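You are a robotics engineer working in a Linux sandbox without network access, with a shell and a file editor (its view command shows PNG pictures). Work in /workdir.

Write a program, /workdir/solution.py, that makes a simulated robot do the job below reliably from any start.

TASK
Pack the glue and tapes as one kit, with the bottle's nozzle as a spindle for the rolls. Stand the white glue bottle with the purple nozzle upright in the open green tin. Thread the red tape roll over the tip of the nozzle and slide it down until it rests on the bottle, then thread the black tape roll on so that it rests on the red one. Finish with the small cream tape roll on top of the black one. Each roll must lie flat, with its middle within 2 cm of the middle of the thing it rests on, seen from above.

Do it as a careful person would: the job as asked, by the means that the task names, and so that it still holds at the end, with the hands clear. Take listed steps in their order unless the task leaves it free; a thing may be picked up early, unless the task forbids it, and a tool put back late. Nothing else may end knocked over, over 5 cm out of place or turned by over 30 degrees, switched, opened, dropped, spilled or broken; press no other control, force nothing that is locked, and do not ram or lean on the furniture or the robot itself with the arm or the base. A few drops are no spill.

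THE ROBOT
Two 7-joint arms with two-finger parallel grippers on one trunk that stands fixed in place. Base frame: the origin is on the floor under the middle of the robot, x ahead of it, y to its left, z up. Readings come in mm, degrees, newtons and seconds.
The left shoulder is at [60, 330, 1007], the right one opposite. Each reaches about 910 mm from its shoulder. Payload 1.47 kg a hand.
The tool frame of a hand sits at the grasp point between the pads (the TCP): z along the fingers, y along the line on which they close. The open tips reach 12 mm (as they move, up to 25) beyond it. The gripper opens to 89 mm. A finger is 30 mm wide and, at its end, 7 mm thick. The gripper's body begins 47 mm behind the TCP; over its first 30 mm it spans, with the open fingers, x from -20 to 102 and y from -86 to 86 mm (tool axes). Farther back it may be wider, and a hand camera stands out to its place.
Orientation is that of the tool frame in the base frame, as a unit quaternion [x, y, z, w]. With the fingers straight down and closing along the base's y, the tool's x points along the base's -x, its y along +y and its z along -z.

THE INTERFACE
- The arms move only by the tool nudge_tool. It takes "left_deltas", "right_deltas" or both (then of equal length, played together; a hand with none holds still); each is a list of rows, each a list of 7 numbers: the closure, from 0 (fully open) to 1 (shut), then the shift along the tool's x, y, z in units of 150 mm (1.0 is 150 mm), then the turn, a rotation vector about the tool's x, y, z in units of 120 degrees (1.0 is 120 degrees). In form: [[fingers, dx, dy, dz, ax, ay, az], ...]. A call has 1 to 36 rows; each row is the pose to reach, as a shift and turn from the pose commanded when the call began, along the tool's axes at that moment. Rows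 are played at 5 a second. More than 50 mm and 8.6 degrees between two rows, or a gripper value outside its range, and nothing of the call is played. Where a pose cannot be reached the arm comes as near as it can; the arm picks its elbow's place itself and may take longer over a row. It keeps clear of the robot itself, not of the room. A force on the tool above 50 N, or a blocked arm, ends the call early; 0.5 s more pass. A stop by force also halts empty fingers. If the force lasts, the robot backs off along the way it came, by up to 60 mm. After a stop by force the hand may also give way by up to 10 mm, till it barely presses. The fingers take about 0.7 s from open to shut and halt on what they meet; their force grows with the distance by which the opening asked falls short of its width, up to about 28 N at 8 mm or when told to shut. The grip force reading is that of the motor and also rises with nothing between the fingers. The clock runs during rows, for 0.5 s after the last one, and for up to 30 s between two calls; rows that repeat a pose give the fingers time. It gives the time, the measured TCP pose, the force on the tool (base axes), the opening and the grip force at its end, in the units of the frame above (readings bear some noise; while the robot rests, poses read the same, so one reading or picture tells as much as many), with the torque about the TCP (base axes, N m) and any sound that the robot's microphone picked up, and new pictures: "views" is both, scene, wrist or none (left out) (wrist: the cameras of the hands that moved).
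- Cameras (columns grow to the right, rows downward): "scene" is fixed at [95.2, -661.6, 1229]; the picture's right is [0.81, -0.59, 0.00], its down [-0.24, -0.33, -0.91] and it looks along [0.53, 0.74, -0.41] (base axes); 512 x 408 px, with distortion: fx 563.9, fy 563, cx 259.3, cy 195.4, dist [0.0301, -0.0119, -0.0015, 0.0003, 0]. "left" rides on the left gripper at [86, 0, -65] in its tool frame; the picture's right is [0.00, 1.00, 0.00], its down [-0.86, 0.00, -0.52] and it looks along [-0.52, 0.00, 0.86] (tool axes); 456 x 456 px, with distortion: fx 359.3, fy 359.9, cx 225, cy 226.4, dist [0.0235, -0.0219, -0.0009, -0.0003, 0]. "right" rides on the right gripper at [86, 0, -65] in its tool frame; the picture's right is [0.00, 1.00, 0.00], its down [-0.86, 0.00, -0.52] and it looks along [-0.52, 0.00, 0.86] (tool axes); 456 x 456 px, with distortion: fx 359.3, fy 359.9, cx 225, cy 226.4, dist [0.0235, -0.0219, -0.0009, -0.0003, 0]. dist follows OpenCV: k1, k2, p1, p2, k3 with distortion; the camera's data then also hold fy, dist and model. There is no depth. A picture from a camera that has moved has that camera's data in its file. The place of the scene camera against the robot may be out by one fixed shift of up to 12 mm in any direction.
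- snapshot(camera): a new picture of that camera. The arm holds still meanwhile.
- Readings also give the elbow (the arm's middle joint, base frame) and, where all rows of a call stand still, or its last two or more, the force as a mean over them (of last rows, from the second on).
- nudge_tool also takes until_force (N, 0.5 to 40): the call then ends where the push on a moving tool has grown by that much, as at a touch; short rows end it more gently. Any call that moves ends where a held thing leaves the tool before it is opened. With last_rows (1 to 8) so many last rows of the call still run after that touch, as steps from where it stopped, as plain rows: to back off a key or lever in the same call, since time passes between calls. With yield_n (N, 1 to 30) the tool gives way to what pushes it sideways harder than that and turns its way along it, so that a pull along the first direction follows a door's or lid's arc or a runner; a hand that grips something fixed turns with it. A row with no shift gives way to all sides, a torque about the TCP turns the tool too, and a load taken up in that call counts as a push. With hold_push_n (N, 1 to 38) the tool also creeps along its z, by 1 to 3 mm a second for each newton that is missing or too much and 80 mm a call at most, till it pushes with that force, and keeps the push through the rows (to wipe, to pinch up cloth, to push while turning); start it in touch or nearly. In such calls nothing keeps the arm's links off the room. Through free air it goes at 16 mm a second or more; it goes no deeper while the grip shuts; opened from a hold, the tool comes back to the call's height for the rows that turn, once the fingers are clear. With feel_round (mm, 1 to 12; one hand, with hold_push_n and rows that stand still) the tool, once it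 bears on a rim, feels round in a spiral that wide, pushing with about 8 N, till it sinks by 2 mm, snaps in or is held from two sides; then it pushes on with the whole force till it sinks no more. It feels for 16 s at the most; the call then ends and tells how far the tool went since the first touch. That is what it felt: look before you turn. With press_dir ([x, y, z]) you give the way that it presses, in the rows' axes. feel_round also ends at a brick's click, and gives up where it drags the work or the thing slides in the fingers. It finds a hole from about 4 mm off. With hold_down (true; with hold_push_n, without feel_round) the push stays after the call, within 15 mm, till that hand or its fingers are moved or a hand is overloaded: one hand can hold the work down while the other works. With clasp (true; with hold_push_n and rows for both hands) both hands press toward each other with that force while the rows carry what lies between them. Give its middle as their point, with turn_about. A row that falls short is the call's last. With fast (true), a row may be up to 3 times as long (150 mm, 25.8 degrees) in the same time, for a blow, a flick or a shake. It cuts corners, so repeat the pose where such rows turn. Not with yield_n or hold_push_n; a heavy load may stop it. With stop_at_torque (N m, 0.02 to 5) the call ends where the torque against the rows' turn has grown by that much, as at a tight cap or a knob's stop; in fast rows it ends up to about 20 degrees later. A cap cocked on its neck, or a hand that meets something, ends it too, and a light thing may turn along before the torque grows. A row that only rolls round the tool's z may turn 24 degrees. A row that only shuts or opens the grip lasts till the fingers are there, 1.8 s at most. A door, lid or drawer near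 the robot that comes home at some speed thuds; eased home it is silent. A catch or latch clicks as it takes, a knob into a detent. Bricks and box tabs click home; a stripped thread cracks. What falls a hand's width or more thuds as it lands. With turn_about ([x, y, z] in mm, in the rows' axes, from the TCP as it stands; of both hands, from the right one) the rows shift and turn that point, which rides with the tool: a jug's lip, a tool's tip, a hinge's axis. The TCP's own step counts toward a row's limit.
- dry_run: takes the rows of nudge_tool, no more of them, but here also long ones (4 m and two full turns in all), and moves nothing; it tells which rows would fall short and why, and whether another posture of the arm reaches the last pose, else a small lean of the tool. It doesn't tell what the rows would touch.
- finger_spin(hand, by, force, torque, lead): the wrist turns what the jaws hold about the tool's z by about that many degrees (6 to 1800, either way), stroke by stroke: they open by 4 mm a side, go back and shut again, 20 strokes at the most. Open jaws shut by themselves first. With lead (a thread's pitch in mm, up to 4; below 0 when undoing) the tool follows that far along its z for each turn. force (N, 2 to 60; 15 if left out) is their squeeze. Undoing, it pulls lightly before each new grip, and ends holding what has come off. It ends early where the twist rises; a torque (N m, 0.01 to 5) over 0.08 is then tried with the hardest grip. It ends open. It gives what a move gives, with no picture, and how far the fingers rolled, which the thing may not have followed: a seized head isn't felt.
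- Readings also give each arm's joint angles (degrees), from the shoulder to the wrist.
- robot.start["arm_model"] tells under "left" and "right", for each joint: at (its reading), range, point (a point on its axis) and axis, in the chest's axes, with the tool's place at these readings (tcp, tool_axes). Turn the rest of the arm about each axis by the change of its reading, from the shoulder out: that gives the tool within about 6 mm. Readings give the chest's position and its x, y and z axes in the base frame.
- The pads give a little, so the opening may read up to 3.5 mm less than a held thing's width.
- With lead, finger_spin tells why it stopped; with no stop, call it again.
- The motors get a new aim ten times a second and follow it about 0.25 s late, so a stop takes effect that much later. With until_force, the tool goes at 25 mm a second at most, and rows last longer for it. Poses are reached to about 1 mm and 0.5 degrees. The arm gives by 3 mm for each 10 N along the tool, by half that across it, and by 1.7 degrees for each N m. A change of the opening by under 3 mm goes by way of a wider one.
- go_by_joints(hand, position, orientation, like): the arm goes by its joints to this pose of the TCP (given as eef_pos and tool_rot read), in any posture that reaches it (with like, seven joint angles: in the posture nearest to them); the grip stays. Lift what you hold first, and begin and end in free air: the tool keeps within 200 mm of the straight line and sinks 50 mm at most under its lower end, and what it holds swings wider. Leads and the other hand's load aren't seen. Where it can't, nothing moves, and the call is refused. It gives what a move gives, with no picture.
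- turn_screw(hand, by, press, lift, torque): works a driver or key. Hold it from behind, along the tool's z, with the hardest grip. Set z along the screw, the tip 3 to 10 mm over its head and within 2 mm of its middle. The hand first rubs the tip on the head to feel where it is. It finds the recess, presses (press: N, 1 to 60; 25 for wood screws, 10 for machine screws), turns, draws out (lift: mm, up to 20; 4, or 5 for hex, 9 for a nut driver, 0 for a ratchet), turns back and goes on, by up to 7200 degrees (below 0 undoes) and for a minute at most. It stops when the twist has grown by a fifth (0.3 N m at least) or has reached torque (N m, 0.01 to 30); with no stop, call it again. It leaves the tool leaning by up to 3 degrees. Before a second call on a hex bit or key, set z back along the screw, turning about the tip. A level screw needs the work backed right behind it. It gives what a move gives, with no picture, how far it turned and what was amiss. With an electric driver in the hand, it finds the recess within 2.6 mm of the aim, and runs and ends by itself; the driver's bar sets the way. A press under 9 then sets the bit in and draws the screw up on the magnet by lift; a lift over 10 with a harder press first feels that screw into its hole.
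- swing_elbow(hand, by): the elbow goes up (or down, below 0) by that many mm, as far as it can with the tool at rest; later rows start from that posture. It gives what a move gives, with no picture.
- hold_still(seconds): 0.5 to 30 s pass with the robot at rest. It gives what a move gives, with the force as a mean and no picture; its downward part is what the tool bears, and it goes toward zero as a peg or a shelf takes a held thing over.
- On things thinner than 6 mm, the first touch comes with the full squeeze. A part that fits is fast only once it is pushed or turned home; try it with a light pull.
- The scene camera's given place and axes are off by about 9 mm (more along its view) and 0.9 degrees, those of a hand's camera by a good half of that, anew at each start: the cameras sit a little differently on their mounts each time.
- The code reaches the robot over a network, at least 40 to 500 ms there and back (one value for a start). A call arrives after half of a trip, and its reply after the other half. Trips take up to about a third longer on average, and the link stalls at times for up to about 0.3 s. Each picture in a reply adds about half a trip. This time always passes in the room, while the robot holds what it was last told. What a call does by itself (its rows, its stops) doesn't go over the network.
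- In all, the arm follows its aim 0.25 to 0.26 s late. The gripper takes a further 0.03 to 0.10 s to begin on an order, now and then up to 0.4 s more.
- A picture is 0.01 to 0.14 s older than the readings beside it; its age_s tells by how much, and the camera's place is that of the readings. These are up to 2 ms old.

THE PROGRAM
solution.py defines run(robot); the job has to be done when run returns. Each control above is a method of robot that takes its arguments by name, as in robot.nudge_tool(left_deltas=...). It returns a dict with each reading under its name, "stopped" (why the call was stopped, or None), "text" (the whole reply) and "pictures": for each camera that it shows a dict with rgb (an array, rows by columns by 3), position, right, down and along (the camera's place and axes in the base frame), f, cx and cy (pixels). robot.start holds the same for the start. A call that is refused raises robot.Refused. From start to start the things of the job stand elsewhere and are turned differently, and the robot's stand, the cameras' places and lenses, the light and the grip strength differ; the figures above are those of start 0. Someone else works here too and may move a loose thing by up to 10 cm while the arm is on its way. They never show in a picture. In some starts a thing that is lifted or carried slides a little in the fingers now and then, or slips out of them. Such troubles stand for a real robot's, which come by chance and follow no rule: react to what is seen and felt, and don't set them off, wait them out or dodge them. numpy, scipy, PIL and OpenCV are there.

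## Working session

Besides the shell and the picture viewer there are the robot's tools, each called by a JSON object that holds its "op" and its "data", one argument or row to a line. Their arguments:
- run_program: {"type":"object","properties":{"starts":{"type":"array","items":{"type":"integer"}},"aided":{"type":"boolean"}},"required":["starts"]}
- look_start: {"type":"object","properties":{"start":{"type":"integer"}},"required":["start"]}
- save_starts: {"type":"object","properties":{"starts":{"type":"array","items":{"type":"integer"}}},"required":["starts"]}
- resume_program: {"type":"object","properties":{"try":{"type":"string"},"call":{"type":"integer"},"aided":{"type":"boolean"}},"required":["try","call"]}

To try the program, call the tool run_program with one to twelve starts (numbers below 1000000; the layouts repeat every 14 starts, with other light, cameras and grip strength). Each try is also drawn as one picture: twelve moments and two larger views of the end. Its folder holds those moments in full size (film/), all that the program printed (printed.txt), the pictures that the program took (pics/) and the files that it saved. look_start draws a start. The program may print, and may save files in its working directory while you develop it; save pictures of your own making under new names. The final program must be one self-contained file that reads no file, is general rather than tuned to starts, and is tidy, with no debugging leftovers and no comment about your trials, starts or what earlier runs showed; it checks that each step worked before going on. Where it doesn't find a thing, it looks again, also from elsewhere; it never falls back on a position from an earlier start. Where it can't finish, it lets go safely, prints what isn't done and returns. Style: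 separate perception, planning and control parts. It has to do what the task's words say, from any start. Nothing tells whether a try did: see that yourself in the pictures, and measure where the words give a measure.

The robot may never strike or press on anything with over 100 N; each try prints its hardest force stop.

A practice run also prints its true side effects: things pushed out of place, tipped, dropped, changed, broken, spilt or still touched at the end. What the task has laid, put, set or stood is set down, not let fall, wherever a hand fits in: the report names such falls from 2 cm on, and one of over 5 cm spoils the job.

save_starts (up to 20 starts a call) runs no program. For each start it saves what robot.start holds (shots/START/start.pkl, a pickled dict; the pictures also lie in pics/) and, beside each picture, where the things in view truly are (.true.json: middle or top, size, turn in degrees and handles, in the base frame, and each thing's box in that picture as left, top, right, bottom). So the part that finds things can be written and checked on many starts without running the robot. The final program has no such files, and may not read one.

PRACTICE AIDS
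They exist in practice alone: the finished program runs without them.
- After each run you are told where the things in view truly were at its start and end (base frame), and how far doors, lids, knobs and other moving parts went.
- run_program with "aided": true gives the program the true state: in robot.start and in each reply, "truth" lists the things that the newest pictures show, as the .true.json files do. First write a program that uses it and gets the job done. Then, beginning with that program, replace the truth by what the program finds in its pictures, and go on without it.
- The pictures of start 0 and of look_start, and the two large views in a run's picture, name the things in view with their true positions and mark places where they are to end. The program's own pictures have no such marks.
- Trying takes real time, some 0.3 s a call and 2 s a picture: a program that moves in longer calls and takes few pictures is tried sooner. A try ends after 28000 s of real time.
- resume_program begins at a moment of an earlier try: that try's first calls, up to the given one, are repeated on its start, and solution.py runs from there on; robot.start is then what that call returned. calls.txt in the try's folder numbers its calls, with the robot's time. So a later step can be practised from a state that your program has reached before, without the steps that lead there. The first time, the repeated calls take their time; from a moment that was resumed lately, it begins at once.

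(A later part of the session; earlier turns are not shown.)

```bash
cd /workdir; ls; wc -l src/* dev/*; cat src/a_head.py src/b_perception.py src/b2_calib.py
```

```text
crop.py
dev
montage.py
pics
runs
shots
solution.py
src
start0
viz
   80 src/a_head.py
   35 src/b2_calib.py
  294 src/b_perception.py
  207 src/c_planning.py
  102 src/d_control.py
   34 dev/base.py
   26 dev/e1.py
   57 dev/e2.py
   16 dev/e3.py
   25 dev/e4.py
   14 dev/e5.py
   42 dev/geo.py
   15 dev/t_hand.py
   20 dev/t_ik.py
   19 dev/t_start.py
    8 dev/tile.py
   36 dev/wrap.py
 1030 total
"""Stand the glue bottle in the tin and stack the three tape rolls on its nozzle.

The file has four parts: perception (pictures to poses), planning (poses to grasps),
control (grasps to arm motion) and the job, which does the steps in order and checks each.
Lengths are in mm and angles in degrees; positions are in the robot's base frame.
"""
from dataclasses import dataclass

import cv2
import numpy as np
from scipy.ndimage import gaussian_filter1d, map_coordinates
from scipy.optimize import least_squares
from scipy.spatial.transform import Rotation

UP = np.array([0.0, 0.0, 1.0])
HANDS = ("left", "right")
BENCH_HEIGHT = 750.0                    # nominal; measured anew with the hand cameras
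WORK_AREA = ((330.0, 1000.0), (-680.0, 680.0))


@dataclass(frozen=True)
class RollType:
    radius: float
    height: float
    hole: float                         # radius of the hole
    ring: float                         # outer radius of the pale ring on its face


ROLLS = {"red": RollType(30.5, 19.0, 17.0, 20.0),
         "black": RollType(30.5, 19.0, 17.0, 20.0),
         "cream": RollType(21.2, 21.0, 13.0, 21.2)}

TIN_HALF = np.array([85.0, 65.0])
TIN_HEIGHT, TIN_FLOOR, TIN_CORNER = 50.0, 4.0, 8.0

BOTTLE_HEIGHT, BOTTLE_RADIUS = 140.0, 27.0
CAP_RADIUS, CAP_TOP = 14.5, 112.0
CAP_PROFILE = ((96.0, 14.5), (112.0, 14.5), (114.5, 7.5), (140.0, 3.0))   # height, radius
SEAT_HEIGHT = 82.0                      # where a big roll's hole meets the bottle's shoulder


def unit(v):
    return v / np.linalg.norm(v, axis=-1, keepdims=True)


def flat(heading):
    """The level unit vector at this heading."""
    return np.array([np.cos(np.radians(heading)), np.sin(np.radians(heading)), 0.0])


def heading_of(v):
    return float(np.degrees(np.arctan2(v[1], v[0])))


def wrap(angle):
    return (angle + 180.0) % 360.0 - 180.0


def lean_of(axis):
    """The angle between an axis and the vertical."""
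    return float(np.degrees(np.arccos(np.clip(axis[2], -1.0, 1.0))))


def frame_round(axis):
    """Three orthonormal columns of which the last is the given axis."""
    first = unit(np.cross([0.0, 1.0, 0.0] if abs(axis[1]) < 0.9 else UP, axis))
    return np.column_stack([first, np.cross(axis, first), axis])


def gap(a, b):
    """The distance between two points, seen from above."""
    return float(np.hypot(a[0] - b[0], a[1] - b[1]))


def rectangle_distance(x, y, half, corner):
    """Signed distance to a centred rectangle with round corners."""
    dx, dy = np.abs(x) - half[0] + corner, np.abs(y) - half[1] + corner
    return (np.hypot(np.maximum(dx, 0), np.maximum(dy, 0))
            + np.minimum(np.maximum(dx, dy), 0) - corner)


# ======================================================================================
# Perception
# ======================================================================================

CAMERA_PLACE = np.array([86.0, 0.0, -65.0])        # in the tool frame, nominal


@dataclass
class Sighting:
    """A round feature: the middle of a roll's upper face, or of the cap's top."""
    point: np.ndarray
    axis: np.ndarray
    support: float                      # the share of its outline that fits the model


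@dataclass
class Tin:
    centre: np.ndarray                  # x, y
    yaw: float

    def distance(self, points):
        """Signed level distance of points to the tin's outer wall."""
        along, across = flat(self.yaw)[:2], flat(self.yaw + 90)[:2]
        offset = np.asarray(points)[..., :2] - self.centre
        return rectangle_distance(offset @ along, offset @ across, TIN_HALF, TIN_CORNER)


class View:
    """One picture with its camera's lens and pose; mount corrects the reported pose."""

    def __init__(self, picture, mount=np.zeros(6)):
        self.rgb = np.asarray(picture["rgb"], np.float32)
        self.focal = float(picture["f"])
        self.lens = np.array([[self.focal, 0, picture["cx"]],
                              [0, picture.get("fy", self.focal), picture["cy"]], [0, 0, 1]])
        self.dist = np.array(picture.get("dist", np.zeros(5)), float)
        axes = np.column_stack([picture["right"], picture["down"], picture["along"]])
        self.reported = (np.array(picture["position"], float),
                         Rotation.from_matrix(axes).as_matrix())
        self.remount(mount)

    def remount(self, mount):
        self.origin, self.axes = mounted(*self.reported, mount)

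    def project(self, points):
        """Pixel coordinates of points; those far outside the picture get -1."""
        local = (np.asarray(points, float) - self.origin) @ self.axes
        depth = np.maximum(local[..., 2], 1e-3)
        x, y = local[..., 0] / depth, local[..., 1] / depth
        k1, k2, p1, p2, k3 = self.dist
        r2 = x * x + y * y
        gain = 1 + r2 * (k1 + r2 * (k2 + r2 * k3))
        u = self.lens[0, 0] * (x * gain + 2 * p1 * x * y + p2 * (r2 + 2 * x * x))
        v = self.lens[1, 1] * (y * gain + 2 * p2 * x * y + p1 * (r2 + 2 * y * y))
        return np.where((r2 < 1.5)[..., None], np.stack([u, v], -1) + self.lens[:2, 2], -1.0)

    def rays(self, pixels):
        pixels = np.asarray(pixels, float).reshape(-1, 1, 2)
        ideal = cv2.undistortPoints(pixels, self.lens, self.dist).reshape(-1, 2)
        return unit(np.column_stack([ideal, np.ones(len(ideal))]) @ self.axes.T)

    def inside(self, pixels, margin=1.0):
        size = np.array(self.rgb.shape[1::-1]) - 1
        return np.all((pixels >= margin) & (pixels <= size - margin), axis=-1)

    def sample(self, image, points):
        """A one-channel image's values at points in space; NaN outside the picture."""
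        pixels = self.project(points)
        values = map_coordinates(image, [pixels[..., 1], pixels[..., 0]], order=1)
        return np.where(self.inside(pixels), values, np.nan)

    def at_height(self, point, height):
        """Where the line of sight through a point crosses a level plane."""
        ray = point - self.origin
        return self.origin + ray * (height - self.origin[2]) / ray[..., 2:]

    def range_to(self, point):
        return float(np.linalg.norm(point - self.origin))

    def from_above(self, image, height, step):
        """An image resampled on a level grid over the work area: grid, values, validity."""
        xs, ys = (np.arange(low, high, step) for low, high in WORK_AREA)
        grid = np.stack(np.meshgrid(xs, ys, [height], indexing="ij"), -1)[:, :, 0]
        pixels = self.project(grid).astype(np.float32)
        values = cv2.remap(image, pixels, None, cv2.INTER_LINEAR, borderMode=cv2.BORDER_REPLICATE)
        return grid, values, self.inside(pixels)


def mounted(origin, axes, mount):
    """A camera pose with a shift and a turn (radians) along its own axes applied."""
    return origin + axes @ mount[:3], axes @ Rotation.from_rotvec(mount[3:]).as_matrix()


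def blobs(mask, least):
    """The connected parts of a mask with at least so many pixels, largest first."""
    count, labels, stats, _ = cv2.connectedComponentsWithStats(mask.astype(np.uint8))
    order = sorted(range(1, count), key=lambda i: -stats[i, cv2.CC_STAT_AREA])
    return [labels == i for i in order[:6] if stats[i, cv2.CC_STAT_AREA] >= least]


def outline(mask):
    contours, _ = cv2.findContours(mask.astype(np.uint8), cv2.RETR_EXTERNAL, cv2.CHAIN_APPROX_NONE)
    return max(contours, key=len)[:, 0].astype(float)


def steepest_fall(profiles):
    """For each row, the fractional index and the size of its steepest fall."""
    usable = ~np.isnan(profiles).any(axis=1)
    fall = -gaussian_filter1d(np.nan_to_num(profiles), 1.5, axis=1, order=1, mode="nearest")
    rows, peak = np.arange(len(fall)), fall[:, 1:-1].argmax(axis=1) + 1
    before, best, after = (fall[rows, peak + k] for k in (-1, 0, 1))
    usable &= (best > before) & (best >= after)
    shift = 0.5 * (after - before) / np.maximum(2 * best - before - after, 1e-6)
    return peak + np.clip(shift, -1, 1), np.where(usable, best, 0.0)


def swung(axis, swing):
    """An axis swung aside by two small angles (radians)."""
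    return unit(frame_round(axis) @ np.array([swing[0], swing[1], 1.0]))


# --- tape rolls -----------------------------------------------------------------------

def spokes(axis, count=72):
    angles = np.linspace(0, 2 * np.pi, count, endpoint=False)
    return np.column_stack([np.cos(angles), np.sin(angles)]) @ frame_round(axis)[:, :2].T


def ring_channel(view, name):
    """The colour channel in which a roll's pale ring stands out most."""
    return view.rgb[..., 2 if name == "cream" else 1]


def fit_roll(view, name, point, axis=UP, give=0.5, reach=4.0):
    """Fit a roll's pale ring near a guess; its axis may swing by about give degrees."""
    kind, image, guess_axis = ROLLS[name], ring_channel(view, name), axis
    for span in (reach, 2.5, 1.5):
        pixel = view.range_to(point) / view.focal
        offsets = np.linspace(-1, 1, 33) * max(span, 2.5 * pixel)
        lines = spokes(axis)
        index, strength = steepest_fall(
            view.sample(image, point + lines[:, None] * (kind.ring + offsets)[:, None]))
        found = strength > max(0.15 * np.percentile(strength, 75), 0.15)
        if found.sum() < 24:
            return None
        radii = kind.ring + np.interp(index, np.arange(len(offsets)), offsets)
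        rays = unit(point + (lines * radii[:, None])[found] - view.origin)

        def misfit(x):
            normal = swung(guess_axis, x[3:])
            hits = view.origin + rays * ((x[:3] - view.origin) @ normal / (rays @ normal))[:, None]
            edge = (np.linalg.norm(hits - x[:3], axis=1) - kind.ring) / pixel
            return np.r_[edge, 0.3 * x[3:] / np.radians(give)]

        swing = (frame_round(guess_axis).T @ axis)
        fit = least_squares(misfit, np.r_[point, swing[:2] / swing[2]], loss="cauchy", f_scale=0.5,
                            x_scale=[1, 1, 1, 0.02, 0.02], max_nfev=40)
        point, axis = fit.x[:3], swung(guess_axis, fit.x[3:])
    support = float(np.sum(np.abs(fit.fun[:-2]) < 0.8)) / len(lines)
    sighting = Sighting(point, axis, support)
    return sighting if support > 0.5 and roll_colour(view, sighting, kind) == name else None


def roll_colour(view, sighting, kind):
    """Which roll a fitted ring belongs to, by the bands inside and outside it."""
    lines = spokes(sighting.axis)

    def band(radius, channel=1):
        return view.sample(view.rgb[..., channel], sighting.point + lines * radius) + 6.0

    def ratio(a, b, share=50):
        values = (a / b)[~np.isnan(a / b)]
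        return np.percentile(values, share) if len(values) else np.nan

    ring = band(kind.ring - 1.5)
    if not ratio(band(9.0), ring, 30) < 0.75:
        return None
    if ratio(band(14.8), ring, 25) > 0.78:
        return "cream" if ratio(band(17.5, 2), band(17.5, 0)) > 0.72 else None
    if not ratio(band(kind.ring - 1.5, 2), band(kind.ring - 1.5, 0)) < 0.98:
        return None
    redness = ratio(band(25.0, 0), band(25.0))
    if redness > 1.3:
        return "red"
    return "black" if ratio(band(25.0), ring) < 0.8 else None


def find_roll(view, name, floor):
    """Find a roll that lies flat at about this height."""
    kind, step = ROLLS[name], 1.5
    height = floor + kind.height
    image = np.log(cv2.GaussianBlur(ring_channel(view, name), (0, 0), 0.7) + 10.0)
    grid, plan, valid = view.from_above(image, height, step)
    radius = np.hypot(*np.mgrid[-19:20, -19:20]) * step
    bands = ((kind.hole, kind.ring), (kind.ring + 2.5, kind.ring + 7), (kind.hole - 7, kind.hole - 2))
    ring, outer, inner = (cv2.filter2D(plan, -1, (m / m.sum()).astype(np.float32))
                          for m in ((radius >= low) & (radius <= high) for low, high in bands))
    score = np.where(valid, np.minimum(ring - outer, ring - inner), 0).astype(np.float32)
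    peaks = np.argwhere((score > 0.12) & (score == cv2.dilate(score, np.ones((15, 15)))))
    for i, j in sorted(peaks, key=lambda p: -score[p[0], p[1]])[:5]:
        sighting = fit_roll(view, name, grid[i, j])
        if sighting and abs(sighting.point[2] - height) < 8 + 0.06 * view.range_to(sighting.point):
            return sighting
    return None


# --- glue bottle ----------------------------------------------------------------------

def purpleness(view):
    red, green, blue = np.moveaxis(cv2.GaussianBlur(view.rgb, (0, 0), 0.6), -1, 0)
    return np.minimum(blue - green, 2.5 * (red - green)), (blue - green) / (blue + green + 20)


def cap_outlines(view):
    """Lines of sight along the outline of each purple patch."""
    strength, share = purpleness(view)
    for patch in blobs((share > 0.2) & (strength > 22), 60):
        near = cv2.dilate(patch.astype(np.uint8), np.ones((7, 7))) > 0
        level = 0.5 * np.median(strength[patch])
        fine = cv2.resize(strength * near, None, fx=3, fy=3, interpolation=cv2.INTER_LINEAR)
        pixels = (outline(fine > level) + 0.5) / 3 - 0.5
        pixels = pixels[::max(1, len(pixels) // 120)]
        keep = view.inside(pixels, 2)
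        if keep.mean() > 0.9:
            yield view.rays(pixels[keep]), view.rays(np.argwhere(patch).mean(axis=0)[::-1])[0]


def cap_distance(origin, rays, point, axis):
    """How far lines of sight pass outside the cap and nozzle (below 0: through them)."""
    heights = np.r_[np.linspace(CAP_PROFILE[0][0], CAP_TOP, 17), np.linspace(CAP_TOP + 1, BOTTLE_HEIGHT, 29)]
    radii = np.interp(heights, *zip(*CAP_PROFILE))
    frame = frame_round(axis)
    start, rays = (origin - point) @ frame, rays @ frame
    run = (heights - CAP_TOP - start[2]) / rays[:, 2:]
    return (np.hypot(start[0] + run * rays[:, :1], start[1] + run * rays[:, 1:2]) - radii).min(axis=1)


def find_cap(view, floor):
    """Find the cap of the bottle where that stands upright at about this height."""
    height, best = floor + CAP_TOP, None
    for rays, middle in cap_outlines(view):
        if middle[2] > -0.2:
            continue
        guess = view.at_height(view.origin + middle, height - 3)
        pixel = view.range_to(guess) / view.focal
        fit = least_squares(lambda x: cap_distance(view.origin, rays, x, UP) / pixel, guess,
                            loss="soft_l1", max_nfev=30)
        fit = least_squares(lambda x: cap_distance(view.origin, rays, x, UP) / pixel, fit.x,
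                            loss="cauchy", f_scale=0.6, max_nfev=30)
        support = float(np.mean(np.abs(fit.fun) < 1.2))
        near = abs(fit.x[2] - height) < 8 + 0.1 * view.range_to(guess)
        if near and support > (best.support if best else 0.55):
            best = Sighting(fit.x, UP, support)
    return best


# --- tin ------------------------------------------------------------------------------

def find_tin(view, bench):
    """Fit the tin's silhouette to the largest green patch."""
    red, green, blue = np.moveaxis(cv2.GaussianBlur(view.rgb, (0, 0), 0.8), -1, 0)
    mask = (green - np.maximum(red, 0.5 * (red + blue) + 2)) > 0.07 * green + 1
    mask = cv2.morphologyEx(mask.astype(np.uint8), cv2.MORPH_OPEN, np.ones((3, 3)))
    mask = cv2.morphologyEx(mask, cv2.MORPH_CLOSE, np.ones((5, 5)))
    levels = bench + np.linspace(2, TIN_HEIGHT, 9)
    for patch in blobs(mask, 1500)[:2]:
        pixels = outline(patch)[::3]
        pixels = pixels[view.inside(pixels, 3)]
        if len(pixels) < 40:
            continue
        rays = view.rays(pixels)
        if rays[:, 2].max() > -0.1:
            continue
        hits = np.stack([view.at_height(view.origin + rays, z) for z in levels])
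        middle = cv2.minAreaRect(hits[-2, :, :2].astype(np.float32))[0]

        def misfit(x):
            return Tin(x[:2], x[2]).distance(hits).min(axis=0)

        def lopsided(x):                # something in front may hide a part, but never adds one
            distance = misfit(x)
            return np.where(distance > 0, distance, -np.sqrt(1 - 2 * np.minimum(distance, 0)) + 1)

        rough = min((least_squares(lopsided, [*middle, yaw], max_nfev=25) for yaw in range(0, 180, 30)),
                    key=lambda fit: fit.cost)
        fit = least_squares(misfit, rough.x, loss="cauchy", f_scale=1.5, max_nfev=25)
        tin, on_edge = Tin(fit.x[:2], float(fit.x[2])), np.abs(fit.fun) < 3
        local = (hits[-1, on_edge, :2] - tin.centre) @ np.column_stack([flat(tin.yaw)[:2], flat(tin.yaw + 90)[:2]])
        sides = np.bincount((np.arctan2(*(local / TIN_HALF).T) // (np.pi / 6)).astype(int) % 12, minlength=12)
        if on_edge.mean() > 0.5 and np.mean(fit.fun > 6) < 0.1 and np.sum(sides > 1) >= 8:
            return tin
    return None


# --- the hand cameras' mounts ---------------------------------------------------------

MOUNT_SPREAD = np.r_[3.5, 3.5, 5.0, np.radians([0.4, 0.4, 0.4])]


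def feature_height(name):
    """The height of a thing's sighted feature over the surface that it stands on."""
    return CAP_TOP if name == "bottle" else ROLLS[name].height


def calibrate(records):
    """Find a camera's mount and the bench's height from (view, name, point) records
    of things at rest on the bench. Gives these and each record's misfit."""
    names = sorted({name for _, name, _ in records})
    bearings = [unit(point - view.origin) @ view.axes for view, _, point in records]

    def misfits(x):
        errors = []
        for (view, name, _), bearing in zip(records, bearings):
            at = 7 + 2 * names.index(name)
            origin, axes = mounted(*view.reported, x[:6])
            offset = (np.r_[x[at:at + 2], x[6] + feature_height(name)] - origin) @ axes
            errors.append(offset - bearing * (offset @ bearing))
        return np.array(errors)

    def residuals(x):
        return np.r_[misfits(x).ravel() / 0.5, x[:6] / MOUNT_SPREAD / 2, (x[6] - BENCH_HEIGHT) / 20]

    places = [np.median([p[:2] for _, n, p in records if n == name], axis=0) for name in names]
    start = np.r_[np.zeros(6), BENCH_HEIGHT, np.concatenate(places)]
    scale = np.r_[MOUNT_SPREAD, np.full(len(start) - 6, 3.0)]
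    fit = least_squares(residuals, start, loss="soft_l1", f_scale=2.0, x_scale=scale)
    return fit.x[:6], float(fit.x[6]), np.linalg.norm(misfits(fit.x), axis=1)
```

```bash
cd /workdir; cat src/c_planning.py src/d_control.py dev/wrap.py dev/e5.py
```

```text
# ======================================================================================
# Planning
# ======================================================================================

OPEN_WIDTH = 89.0
CAMERA_PITCH = 31.2                     # between the camera's axis and the fingers


@dataclass
class Pose:
    position: np.ndarray
    axes: np.ndarray                    # the tool's x, y and z as columns

    def shifted(self, shift):
        return Pose(self.position + shift, self.axes)

    def raised(self, height):
        return self.shifted(UP * height)

    def turned(self, turn, about):
        """This pose after a rotation (a matrix) about a point."""
        return Pose(about + turn @ (self.position - about), turn @ self.axes)

    def to_base(self, points):
        return self.position + points @ self.axes.T

    def to_tool(self, points):
        return (points - self.position) @ self.axes


def tool_axes(heading, tilt):
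    """Fingers down and leaning by tilt toward the heading, with the camera on that side."""
    cos, sin = np.cos(np.radians(tilt)), np.sin(np.radians(tilt))
    x, z = cos * flat(heading) + sin * UP, sin * flat(heading) - cos * UP
    return np.column_stack([x, np.cross(z, x), z])


def turn_about(axis, angle):
    """The matrix of a rotation by an angle (radians) about a unit axis."""
    cross = np.array([[0, -axis[2], axis[1]], [axis[2], 0, -axis[0]], [-axis[1], axis[0], 0]])
    return np.eye(3) + np.sin(angle) * cross + (1 - np.cos(angle)) * cross @ cross


class Kinematics:
    """An arm's joint chain, for telling which poses it reaches at ease."""

    def __init__(self, start, hand):
        model = start["arm_model"][hand]
        chest, chest_axes = np.array(start["chest position"]), np.array(start["chest axes"])
        self.side = 1.0 if hand == "left" else -1.0
        self.zero, self.limits = np.array(model["at"]), np.array(model["range"])
        self.points = chest + np.array(model["point"]) @ chest_axes
        self.axes = unit(np.array(model["axis"]) @ chest_axes)
        self.tool = Pose(chest + np.array(model["tcp"]) @ chest_axes,
                         (np.array(model["tool_axes"]) @ chest_axes).T)
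        self.shoulder = self.points[0]

    def bearing(self, point):
        return heading_of(np.asarray(point)[:2] - self.shoulder[:2])

    def forward(self, joints):
        """The tool's pose and its Jacobian."""
        turn, shift, points, axes = np.eye(3), np.zeros(3), [], []
        for point, axis, angle in zip(self.points, self.axes, np.radians(joints - self.zero)):
            points.append(turn @ point + shift)
            axes.append(turn @ axis)
            turn = turn @ turn_about(axis, angle)
            shift = points[-1] - turn @ point
        pose = Pose(turn @ self.tool.position + shift, turn @ self.tool.axes)
        return pose, np.vstack([np.cross(axes, pose.position - np.array(points)).T / 300, np.transpose(axes)])

    def solve(self, pose):
        """Joint angles for a pose with the elbow up, or None."""
        bearing = self.bearing(pose.position)
        roll = wrap(heading_of(pose.axes[:, 0] + pose.axes[:, 2]) - bearing)
        joints = np.array([-self.side * bearing, 20, 0, 100, 0, 50, self.side * roll], float)
        weights = np.array([1, 1, 0.15, 1, 1, 1, 1])
        for _ in range(30):
            now, jacobian = self.forward(joints)
            error = np.r_[(pose.position - now.position) / 300,
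                          Rotation.from_matrix(pose.axes @ now.axes.T).as_rotvec()]
            if np.linalg.norm(error) < 0.004:
                inside = (joints > self.limits[:, 0] + 12) & (joints < self.limits[:, 1] - 12)
                return joints if inside.all() else None
            jacobian = jacobian * weights
            step = weights * (jacobian.T @ np.linalg.solve(jacobian @ jacobian.T + 0.002 * np.eye(6), error))
            joints = joints + np.degrees(step) / max(1.0, np.abs(step).max() / 0.5)
        return None

    def strain(self, pose):
        """0 for an easy pose, more near a stretched elbow or a straight wrist, inf out of reach."""
        joints = self.solve(pose)
        if joints is None or joints[3] < 38:
            return np.inf
        return max(0, 60 - joints[3]) / 20 + max(0, 20 - joints[5]) / 20 + max(0, abs(joints[4]) - 45) / 45


# --- the hand's shape and what is in its way ------------------------------------------

def tip_reach(width):
    """How far the fingertips reach past the TCP; they swing forward as they close."""
    return np.sqrt(55.0 ** 2 - (width / 2 - 9.0) ** 2) - 30.0


def box_points(xs, ys, zs, step):
    ticks = [np.linspace(low, high, int(np.ceil(abs(high - low) / step)) + 1) for low, high in (xs, ys, zs)]
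    return np.stack(np.meshgrid(*ticks), -1).reshape(-1, 3)


def hand_points(opening, width):
    """Points that fill the hand, in the tool frame, as it closes from opening to width."""
    half, tip = opening / 2, tip_reach(width)
    finger = np.vstack([box_points((-15, 15), (half, half + 7), (tip - 10, tip), 7),
                        box_points((-15, 15), (half, half + 14), (tip - 42, tip - 12), 8),
                        box_points((-10, 10), (half, half + 20), (tip - 52, tip - 42), 10),
                        box_points((-8, 8), (half + 10, half + 34), (-50, -42), 12),
                        box_points((-8, 8), (half + 20, half + 45), (-80, -58), 12)])
    return np.vstack([finger, finger * [1, -1, 1],
                      box_points((-27, 27), (-53, 53), (-100, -45), 18),
                      box_points((-40, 40), (-53, 53), (-200, -110), 23),
                      box_points((-58, -38), (-20, 20), (-120, -82), 20),
                      box_points((70, 108), (-16, 16), (-102, -62), 19),
                      box_points((-70, 45), (-55, 55), (-290, -215), 28)])


@dataclass
class Surroundings:
    """The bench, the tin, and the other things as upright posts (x, y, radius, top)."""
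    bench: float
    tin: Tin
    posts: list

    def clearance(self, points):
        def beside(level, top):
            return np.hypot(np.maximum(level, 0), np.maximum(points[:, 2] - top, 0)).min()

        wall = np.abs(self.tin.distance(points) + 1.5) - 1.5
        return min([beside(wall, self.bench + TIN_HEIGHT)]
                   + [beside(np.hypot(points[:, 0] - x, points[:, 1] - y) - radius, top)
                      for x, y, radius, top in self.posts])


# --- grasps and viewpoints ------------------------------------------------------------

@dataclass(frozen=True)
class Grasp:
    """A grip on an upright round thing, across its diameter."""
    hand: str
    heading: float
    tilt: float
    width: float
    opening: float

    def pose(self, point, heading=None):
        """The tool's pose where the thing's axis goes through point, the fingers' lowest level."""
        axes = tool_axes(self.heading if heading is None else heading, self.tilt)
        pad = point + UP * (15 * axes[2, 0] - 10 * axes[2, 2])
        return Pose(pad - axes[:, 2] * (tip_reach(self.width) - 10), axes)


def plan_grasp(arms, point, width, lift, goals, surroundings, failed=()):
    """The easiest clear grasp at point that can also be lifted and brought to the goals."""
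    options = []
    for spare in (22.0, 12.0):
        opening = min(width + spare, OPEN_WIDTH)
        shape = hand_points(opening, width)
        for hand, arm in arms.items():
            distance = gap(point, arm.shoulder)
            for tilt in (0, 10, 15, 20, 25, 30, 35, 40, 45, 50) if distance < 900 else ():
                for swing in range(-120, 121, 10):
                    grasp = Grasp(hand, arm.bearing(point) + swing, tilt, width, opening)
                    clear = surroundings.clearance(grasp.pose(point).to_base(shape))
                    retry = sum(old.hand == hand and abs(wrap(old.heading - grasp.heading)) < 25 for old in failed)
                    if clear > 1.5:
                        options.append((max(0, 14 - clear) / 4 + abs(swing) / 45 + abs(tilt - 25) / 25 + 2 * retry
                                        + (22 - spare) / 12 + max(0, -arm.side * point[1]) / 100, grasp))
    best, least, goal_strain = None, np.inf, {}
    for cost, grasp in sorted(options, key=lambda option: option[0]):
        if cost >= least:
            break
        arm, key = arms[grasp.hand], (grasp.hand, grasp.tilt)
        if key not in goal_strain:
            goal_strain[key] = max(arm.strain(grasp.pose(goal, arm.bearing(goal))) for goal in goals)
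        cost += goal_strain[key]
        for height in (0.0, lift):
            if cost < least:
                cost += arm.strain(grasp.pose(point).raised(height)) / 2
        if cost < least:
            best, least = grasp, cost
    return best


def viewpoint(arm, target, height, swing=0.0, tilt=30.0, aside=0.0, ahead=0.0):
    """A reachable pose at this height whose camera sees the target, so many degrees
    aside and ahead of its axis; swing turns the hand from the line to the shoulder."""
    axes = tool_axes(arm.bearing(target) + swing, tilt)
    pitch = np.radians(CAMERA_PITCH - ahead)
    sight = axes @ np.array([-np.sin(pitch), np.tan(np.radians(aside)), np.cos(pitch)])
    offset = axes @ CAMERA_PLACE
    camera = target + sight * (height + offset[2] - target[2]) / sight[2]
    for back in (0, 30, 60, 90, 120, 160):
        pose = Pose(camera - offset - back * flat(arm.bearing(target)), axes)
        if arm.strain(pose) < np.inf:
            return pose
    return None


# ======================================================================================
# Control
# ======================================================================================

ROW_TIME, MOST_ROWS, ROW_SHIFT, ROW_TURN = 0.2, 36, 150.0, 120.0


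class Setback(Exception):
    """A step went wrong in a way that a new look and a new try may mend."""


class Arm:
    """Moves one hand and keeps its commanded pose and its latest readings."""

    def __init__(self, robot, hand):
        self.robot, self.hand = robot, hand
        self.kinematics = Kinematics(robot.start, hand)
        self.readings = robot.start
        self.pose = self.measured()
        self.closure = float(np.clip(1 - self.width() / OPEN_WIDTH, 0, 1))

    def measured(self):
        return Pose(np.array(self.readings[self.hand + "_eef_pos"], float),
                    Rotation.from_quat(self.readings[self.hand + "_tool_rot"]).as_matrix())

    def width(self):
        return float(self.readings[self.hand + "_gripper_width"])

    def picture(self):
        """The picture that came with the last move, or else a new one."""
        picture = (self.readings.get("pictures") or {}).get(self.hand)
        self.readings = {**self.readings, "pictures": None}
        return picture or self.robot.snapshot(camera=self.hand)["pictures"][self.hand]

    def _settle(self, target):
        """Note where a call left the hand; tell whether it got to the target."""
        now = self.measured()
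        turn = Rotation.from_matrix(target.axes.T @ now.axes).magnitude()
        arrived = (not self.readings["stopped"] and np.degrees(turn) < 3
                   and np.linalg.norm(now.position - target.position) < 6)
        self.pose = target if arrived else now
        return arrived

    def _play(self, poses, look, **options):
        rows = [[self.closure, *(self.pose.to_tool(pose.position) / ROW_SHIFT),
                 *(Rotation.from_matrix(self.pose.axes.T @ pose.axes).as_rotvec(degrees=True) / ROW_TURN)]
                for pose in poses]
        self.readings = self.robot.nudge_tool(**{self.hand + "_deltas": np.array(rows).tolist()},
                                              views="wrist" if look else "none", **options)
        return self._settle(poses[-1])

    def move(self, target, speed=150.0, look=False, touch=None):
        """Go along a straight line, starting and ending gently; with touch (N), only up to
        a contact. Tells whether the hand arrived."""
        start, shift = self.pose, target.position - self.pose.position
        turn = Rotation.from_matrix(start.axes.T @ target.axes).as_rotvec()
        count = int(max(1, np.linalg.norm(shift) / (speed * ROW_TIME), np.degrees(np.linalg.norm(turn)) / 5.0) + 0.99)
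        shares = np.arange(1, count + 1) / count
        if touch is None:
            shares = shares * shares * (3 - 2 * shares)
        poses = [Pose(start.position + share * shift, start.axes @ Rotation.from_rotvec(share * turn).as_matrix())
                 for share in shares]
        options = {} if touch is None else {"until_force": touch}
        return all(self._play(poses[i:i + MOST_ROWS], look and i + MOST_ROWS >= count, **options)
                   for i in range(0, count, MOST_ROWS))

    def go(self, target, **options):
        """A move through free air that has to arrive."""
        if not self.move(target, **options):
            raise Setback(f"the {self.hand} hand did not arrive ({self.readings['stopped'] or 'out of reach'})")

    def travel(self, target):
        """Go high over the bench by the joints, which also brings the elbow up again."""
        joints = self.kinematics.solve(target)
        try:
            self.readings = self.robot.go_by_joints(
                hand=self.hand, position=target.position.tolist(),
                orientation=Rotation.from_matrix(target.axes).as_quat().tolist(),
                **({} if joints is None else {"like": joints.tolist()}))
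            if self._settle(target):
                return
        except self.robot.Refused:
            pass
        self.go(target)

    def rise(self, height, speed=120.0):
        """Go straight up to this height, if the hand is below it."""
        if self.pose.position[2] < height - 1:
            self.move(self.pose.raised(height - self.pose.position[2]), speed)

    def set_opening(self, width, look=False, steps=1):
        """Bring the fingers to this opening, in so many equal steps."""
        closures = np.linspace(self.closure, 1 - width / OPEN_WIDTH, steps + 1)[1:]
        self.closure = float(closures[-1])
        rows = [[float(np.clip(closure, 0, 1))] + [0.0] * 6 for closure in closures]
        self.readings = self.robot.nudge_tool(**{self.hand + "_deltas": rows}, views="wrist" if look else "none")

    def preset_opening(self, width):
        """Let the fingers go to this opening during the next move."""
        self.closure = float(np.clip(1 - width / OPEN_WIDTH, 0, 1))



# ---------------- development recorder (not part of the solution) ----------------
import pickle as _pk, os as _os, time as _tm
_run = run
class _Rec:
    def __init__(s, r):
        s.r = r; s.start = r.start; s.Refused = r.Refused; s.log = []; s.n = 0; s.last = dict(r.start); s.prev = None
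        if 'arm_model' not in s.start: print('no arm model', list(s.start))
    def __getattr__(s, name):
        f = getattr(s.r, name)
        def call(**k):
            s.n += 1
            try: o = f(**k)
            except s.Refused as e:
                print(f'#{s.n} {name} REFUSED {e}'); raise
            s.last.update(o)
            h = k.get('hand') or k.get('camera') or ('left' if 'left_deltas' in k else 'right')
            if h not in ('left', 'right'): h = 'left'
            L = s.last
            line = f"#{s.n} {name[:5]} {h[0]} t{L['time_s']} {[round(v) for v in L[h+'_eef_pos']]} w{L[h+'_gripper_width']} Fz{L[h+'_force'][2]} J{[round(v) for v in L[h+'_joint angles']]}"
            if o.get('stopped'): line += ' STOP ' + o['stopped'][:110]
            line += ''.join(' ' + str(v)[:120] for kk, v in o.items() if 'reach' in kk or 'sound' in kk or 'hear' in kk)
            if o.get('pictures'):
                line += ' pic'
                s.log.append(dict(L, n=s.n, pictures=o['pictures']))
            t = [x for x in o.get('truth') or [] if 'centre' in x and x['name'] in ('glue bottle', 'insulating tape', 'paper tape roll', 'battery tin')]
            t = ' | '.join(f"{x['name'][:3]} {[round(v) for v in x['centre']]} t{x.get('tilt')}" for x in t)
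            if t and t != s.prev: line += '\n      T ' + t; s.prev = t
            print(line)
            return o
        return call
def run(robot):
    r = _Rec(robot)
    try: _run(r)
    finally: _pk.dump(r.log, open('log.pkl', 'wb'))
def run(robot):
    arms={h:Arm(robot,h) for h in HANDS}
    for h,a in arms.items():
        s=a.kinematics.side
        a.travel(Pose(np.array([620,s*255,1070.]),tool_axes(0,30))); a.picture()
        T=[t for t in robot.last['truth'] if 'centre' in t and t['name'] in('insulating tape','paper tape roll')]
        if T:
            t=np.array(min(T,key=lambda t:gap(t['centre'],(580,s*200)))['centre']); t[2]=769
            for sw,ti,asd,ah in((-40,30,14,0),(0,10,-12,-5),(40,30,-14,8),(0,48,10,-12)):
                p=viewpoint(a.kinematics,t,950,sw,ti,asd,ah)
                if p is None: print('none'); continue
                a.travel(p); a.picture()
        a.travel(Pose(np.array([560,s*40,1070.]),tool_axes(-s*20,35))); a.picture()
        a.travel(Pose(np.array([430,s*380,1070.]),tool_axes(0,20)))
```

```bash
cd /workdir; cat dev/t_start.py dev/tile.py; ls runs; ls runs/007_start2; python -c "
import pickle
L=pickle.load(open('runs/007_start2/log.pkl','rb'))
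print(len(L)); e=L[1]; print(list(e)); print(e['truth']); print({k:(v if k!='rgb' else v.shape) for k,v in e['pictures']['left'].items()})
"; cat start0/pics/000_left.json
```

```text
import sys,pickle,json,time,numpy as np
exec(open('src/a_head.py').read()+open('src/b_perception.py').read())
for i in [int(a) for a in sys.argv[1:]]:
    s=pickle.load(open(f'shots/{i}/start.pkl','rb'))
    for c in ['left','right','scene']:
        T=json.load(open(f'shots/{i}/pics/000_{c}.true.json'))['things']; T=[t for t in T if 'centre' in t]
        tp=[t for t in T if t['name']=='insulating tape']; g=lambda n:[t for t in T if t['name']==n]
        tr={'red':tp[:1],'black':tp[1:],'cream':g('paper tape roll'),'cap':g('glue bottle'),'tin':g('battery tin')}
        v=View(s['pictures'][c]); out=f'{i:2d} {c:5s}'; t0=time.time()
        for n in tr:
            r=find_cap(v,750) if n=='cap' else find_tin(v,750) if n=='tin' else find_roll(v,n,750)
            t=tr[n][0] if tr[n] else None
            if r is None: out+=f" | {n} {'MISS' if t and 'box' in t else '-':12s}"; continue
            if t is None: out+=f' | {n} ?'; continue
            if n=='tin': out+=f" | tin {gap(r.centre,t['centre']):4.1f} {(r.yaw-t['yaw']+90)%180-90:4.1f}"
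            else:
                z=862 if n=='cap' else 750+ROLLS[n].height
                out+=f" | {n} {gap(v.at_height(r.point,z),t['centre']):4.1f} {r.point[2]-z:3.0f} {r.support:.1f}"
        print(out,f'{time.time()-t0:.1f}s')
import sys,cv2,numpy as np,os
out=sys.argv[1]; n=int(sys.argv[2]); ims=[]
for f in sys.argv[3:]:
    im=cv2.imread(f); k=456/max(im.shape[:2]); im=cv2.resize(im,None,fx=k,fy=k,interpolation=cv2.INTER_AREA)
    im=cv2.copyMakeBorder(im,0,456-im.shape[0],0,456-im.shape[1],0)
    cv2.putText(im,os.path.basename(f)[:-4],(5,15),0,0.5,(0,255,255),1); ims.append(im)
while len(ims)%n: ims.append(np.zeros_like(ims[0]))
cv2.imwrite(out,np.vstack([np.hstack(ims[i:i+n]) for i in range(0,len(ims),n)]))
002_start0
003_start0
004_start0
005_start1
006_start0
007_start1
007_start10
007_start11
007_start12
007_start13
007_start2
007_start3
007_start4
007_start6
007_start7
007_start8
007_start9
calls.txt
film
film.png
log.pkl
pics
printed.txt
solution.py
12
['stopped', 'text', 'time_s', 'left_eef_pos', 'left_tool_rot', 'left_force', 'left_torque', 'left_gripper_width', 'left_grasp_force', 'left_joint angles', 'left_elbow', 'right_eef_pos', 'right_tool_rot', 'right_force', 'right_torque', 'right_gripper_width', 'right_grasp_force', 'right_joint angles', 'right_elbow', 'chest position', 'chest axes', 'truth', 'pictures', 'arm_model', 'taken', 'n']
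[{'name': 'glue bottle', 'centre': [695.0, -245.0, 820.0], 'size': [53.0, 34.0, 140.0], 'yaw': -152.0, 'tilt': 0, 'foot_top_z': [750.0, 890.0]}, {'name': 'battery tin', 'top': [582.0, 17.0, 754.0], 'size': [164.0, 124.0], 'yaw': -19.0}, {'name': 'insulating tape', 'centre': [649.0, 161.0, 759.0], 'size': [62.0, 62.0, 19.0], 'yaw': 13.0, 'tilt': 0, 'foot_top_z': [750.0, 769.0]}, {'name': 'insulating tape', 'centre': [542.0, 185.0, 759.0], 'size': [62.0, 62.0, 19.0], 'yaw': 24.0, 'tilt': 0, 'foot_top_z': [750.0, 769.0]}, {'name': 'paper tape roll', 'centre': [534.0, -112.0, 760.0], 'size': [43.0, 41.0, 21.0], 'yaw': -95.0, 'tilt': 0, 'foot_top_z': [750.0, 771.0]}, {'name': 'battery tin', 'centre': [582.0, 17.0, 775.0], 'size': [170.0, 130.0, 50.0], 'yaw': -19.0, 'tilt': 0, 'foot_top_z': [750.0, 800.0]}, {'name': 'transmitter power switch', 'centre': [896.0, 239.0, 810.0], 'moves': 'slides', 'axis': [0.97, -0.24, 0.0], 'now': 0.0, 'shut_open': [0.0, 8.0]}, {'name': 'round data plug', 'centre': [892.0, 182.0, 771.0], 'size': [12.0, 12.0, 31.0], 'yaw': -14.0, 'tilt': 90, 'foot_top_z': [765.0, 777.0]}, {'name': 'bind button', 'centre': [932.0, 337.0, 807.0], 'moves': 'slides', 'axis': [0.0, 0.0, -1.0], 'now': -0.0, 'shut_open': [0.0, 2.0]}, {'name': 'roll trim slider', 'centre': [945.0, 233.0, 813.0], 'moves': 'slides', 'axis': [-0.24, -0.97, 0.0], 'now': -0.0, 'shut_open': [-8.0, 8.0]}, {'name': 'pitch stick', 'centre': [978.0, 225.0, 822.0], 'handles': [[978.0, 225.0, 825.0]], 'moves': 'turns', 'axis': [0.24, 0.97, 0.0], 'pivot': [978.0, 225.0, 797.0], 'now': 0.0, 'shut_open': [0.0, 24.0]}, {'name': 'radio transmitter', 'centre': [978.0, 277.0, 779.0], 'size': [176.0, 59.0, 194.0], 'yaw': -14.0, 'tilt': 90, 'foot_top_z': [750.0, 809.0]}, {'name': 'yaw trim slider', 'centre':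 [971.0, 339.0, 813.0], 'moves': 'slides', 'axis': [-0.24, -0.97, 0.0], 'now': -0.0, 'shut_open': [-8.0, 8.0]}, {'name': 'roll gimbal', 'centre': [978.0, 225.0, 798.0], 'moves': 'turns', 'axis': [0.97, -0.24, 0.0], 'pivot': [978.0, 225.0, 797.0], 'now': -0.0, 'shut_open': [0.0, 24.0]}, {'name': 'usb plug', 'centre': [873.0, -12.0, 754.0], 'size': [15.0, 8.0, 24.0], 'yaw': 17.0, 'tilt': 90, 'foot_top_z': [750.0, 758.0]}, {'name': 'data cable', 'centre': [826.0, -62.0, 753.0], 'corners': [[874.0, -247.0, 752.0], [888.0, 166.0, 771.0], [792.0, 149.0, 753.0], [808.0, -249.0, 752.0]], 'top_z': 771.0}]
{'position': array([ 604.5,  218.8, 1049.4]), 'right': array([-0.835 , -0.5503,  0.0028]), 'down': array([-0.5502,  0.8348,  0.0196]), 'along': array([-0.0132,  0.0148, -0.9998]), 'f': 359.3, 'cx': 225.0, 'cy': 226.4, 'fy': 359.9, 'dist': array([ 0.0235, -0.0219, -0.0009, -0.0003,  0.    ]), 'model': 'radial', 'age_s': 0.092, 'rgb': (456, 456, 3)}
{"position": [285.6, 123.8, 1138.2], "right": [0.0008, 1.0, 0.001], "down": [0.8558, -0.0012, 0.5173], "along": [0.5173, 0.0004, -0.8558], "f": 359.3, "cx": 225.0, "cy": 226.4, "fy": 359.9, "dist": [0.0235, -0.0219, -0.0009, -0.0003, 0], "model": "radial", "age_s": 0.036}
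```

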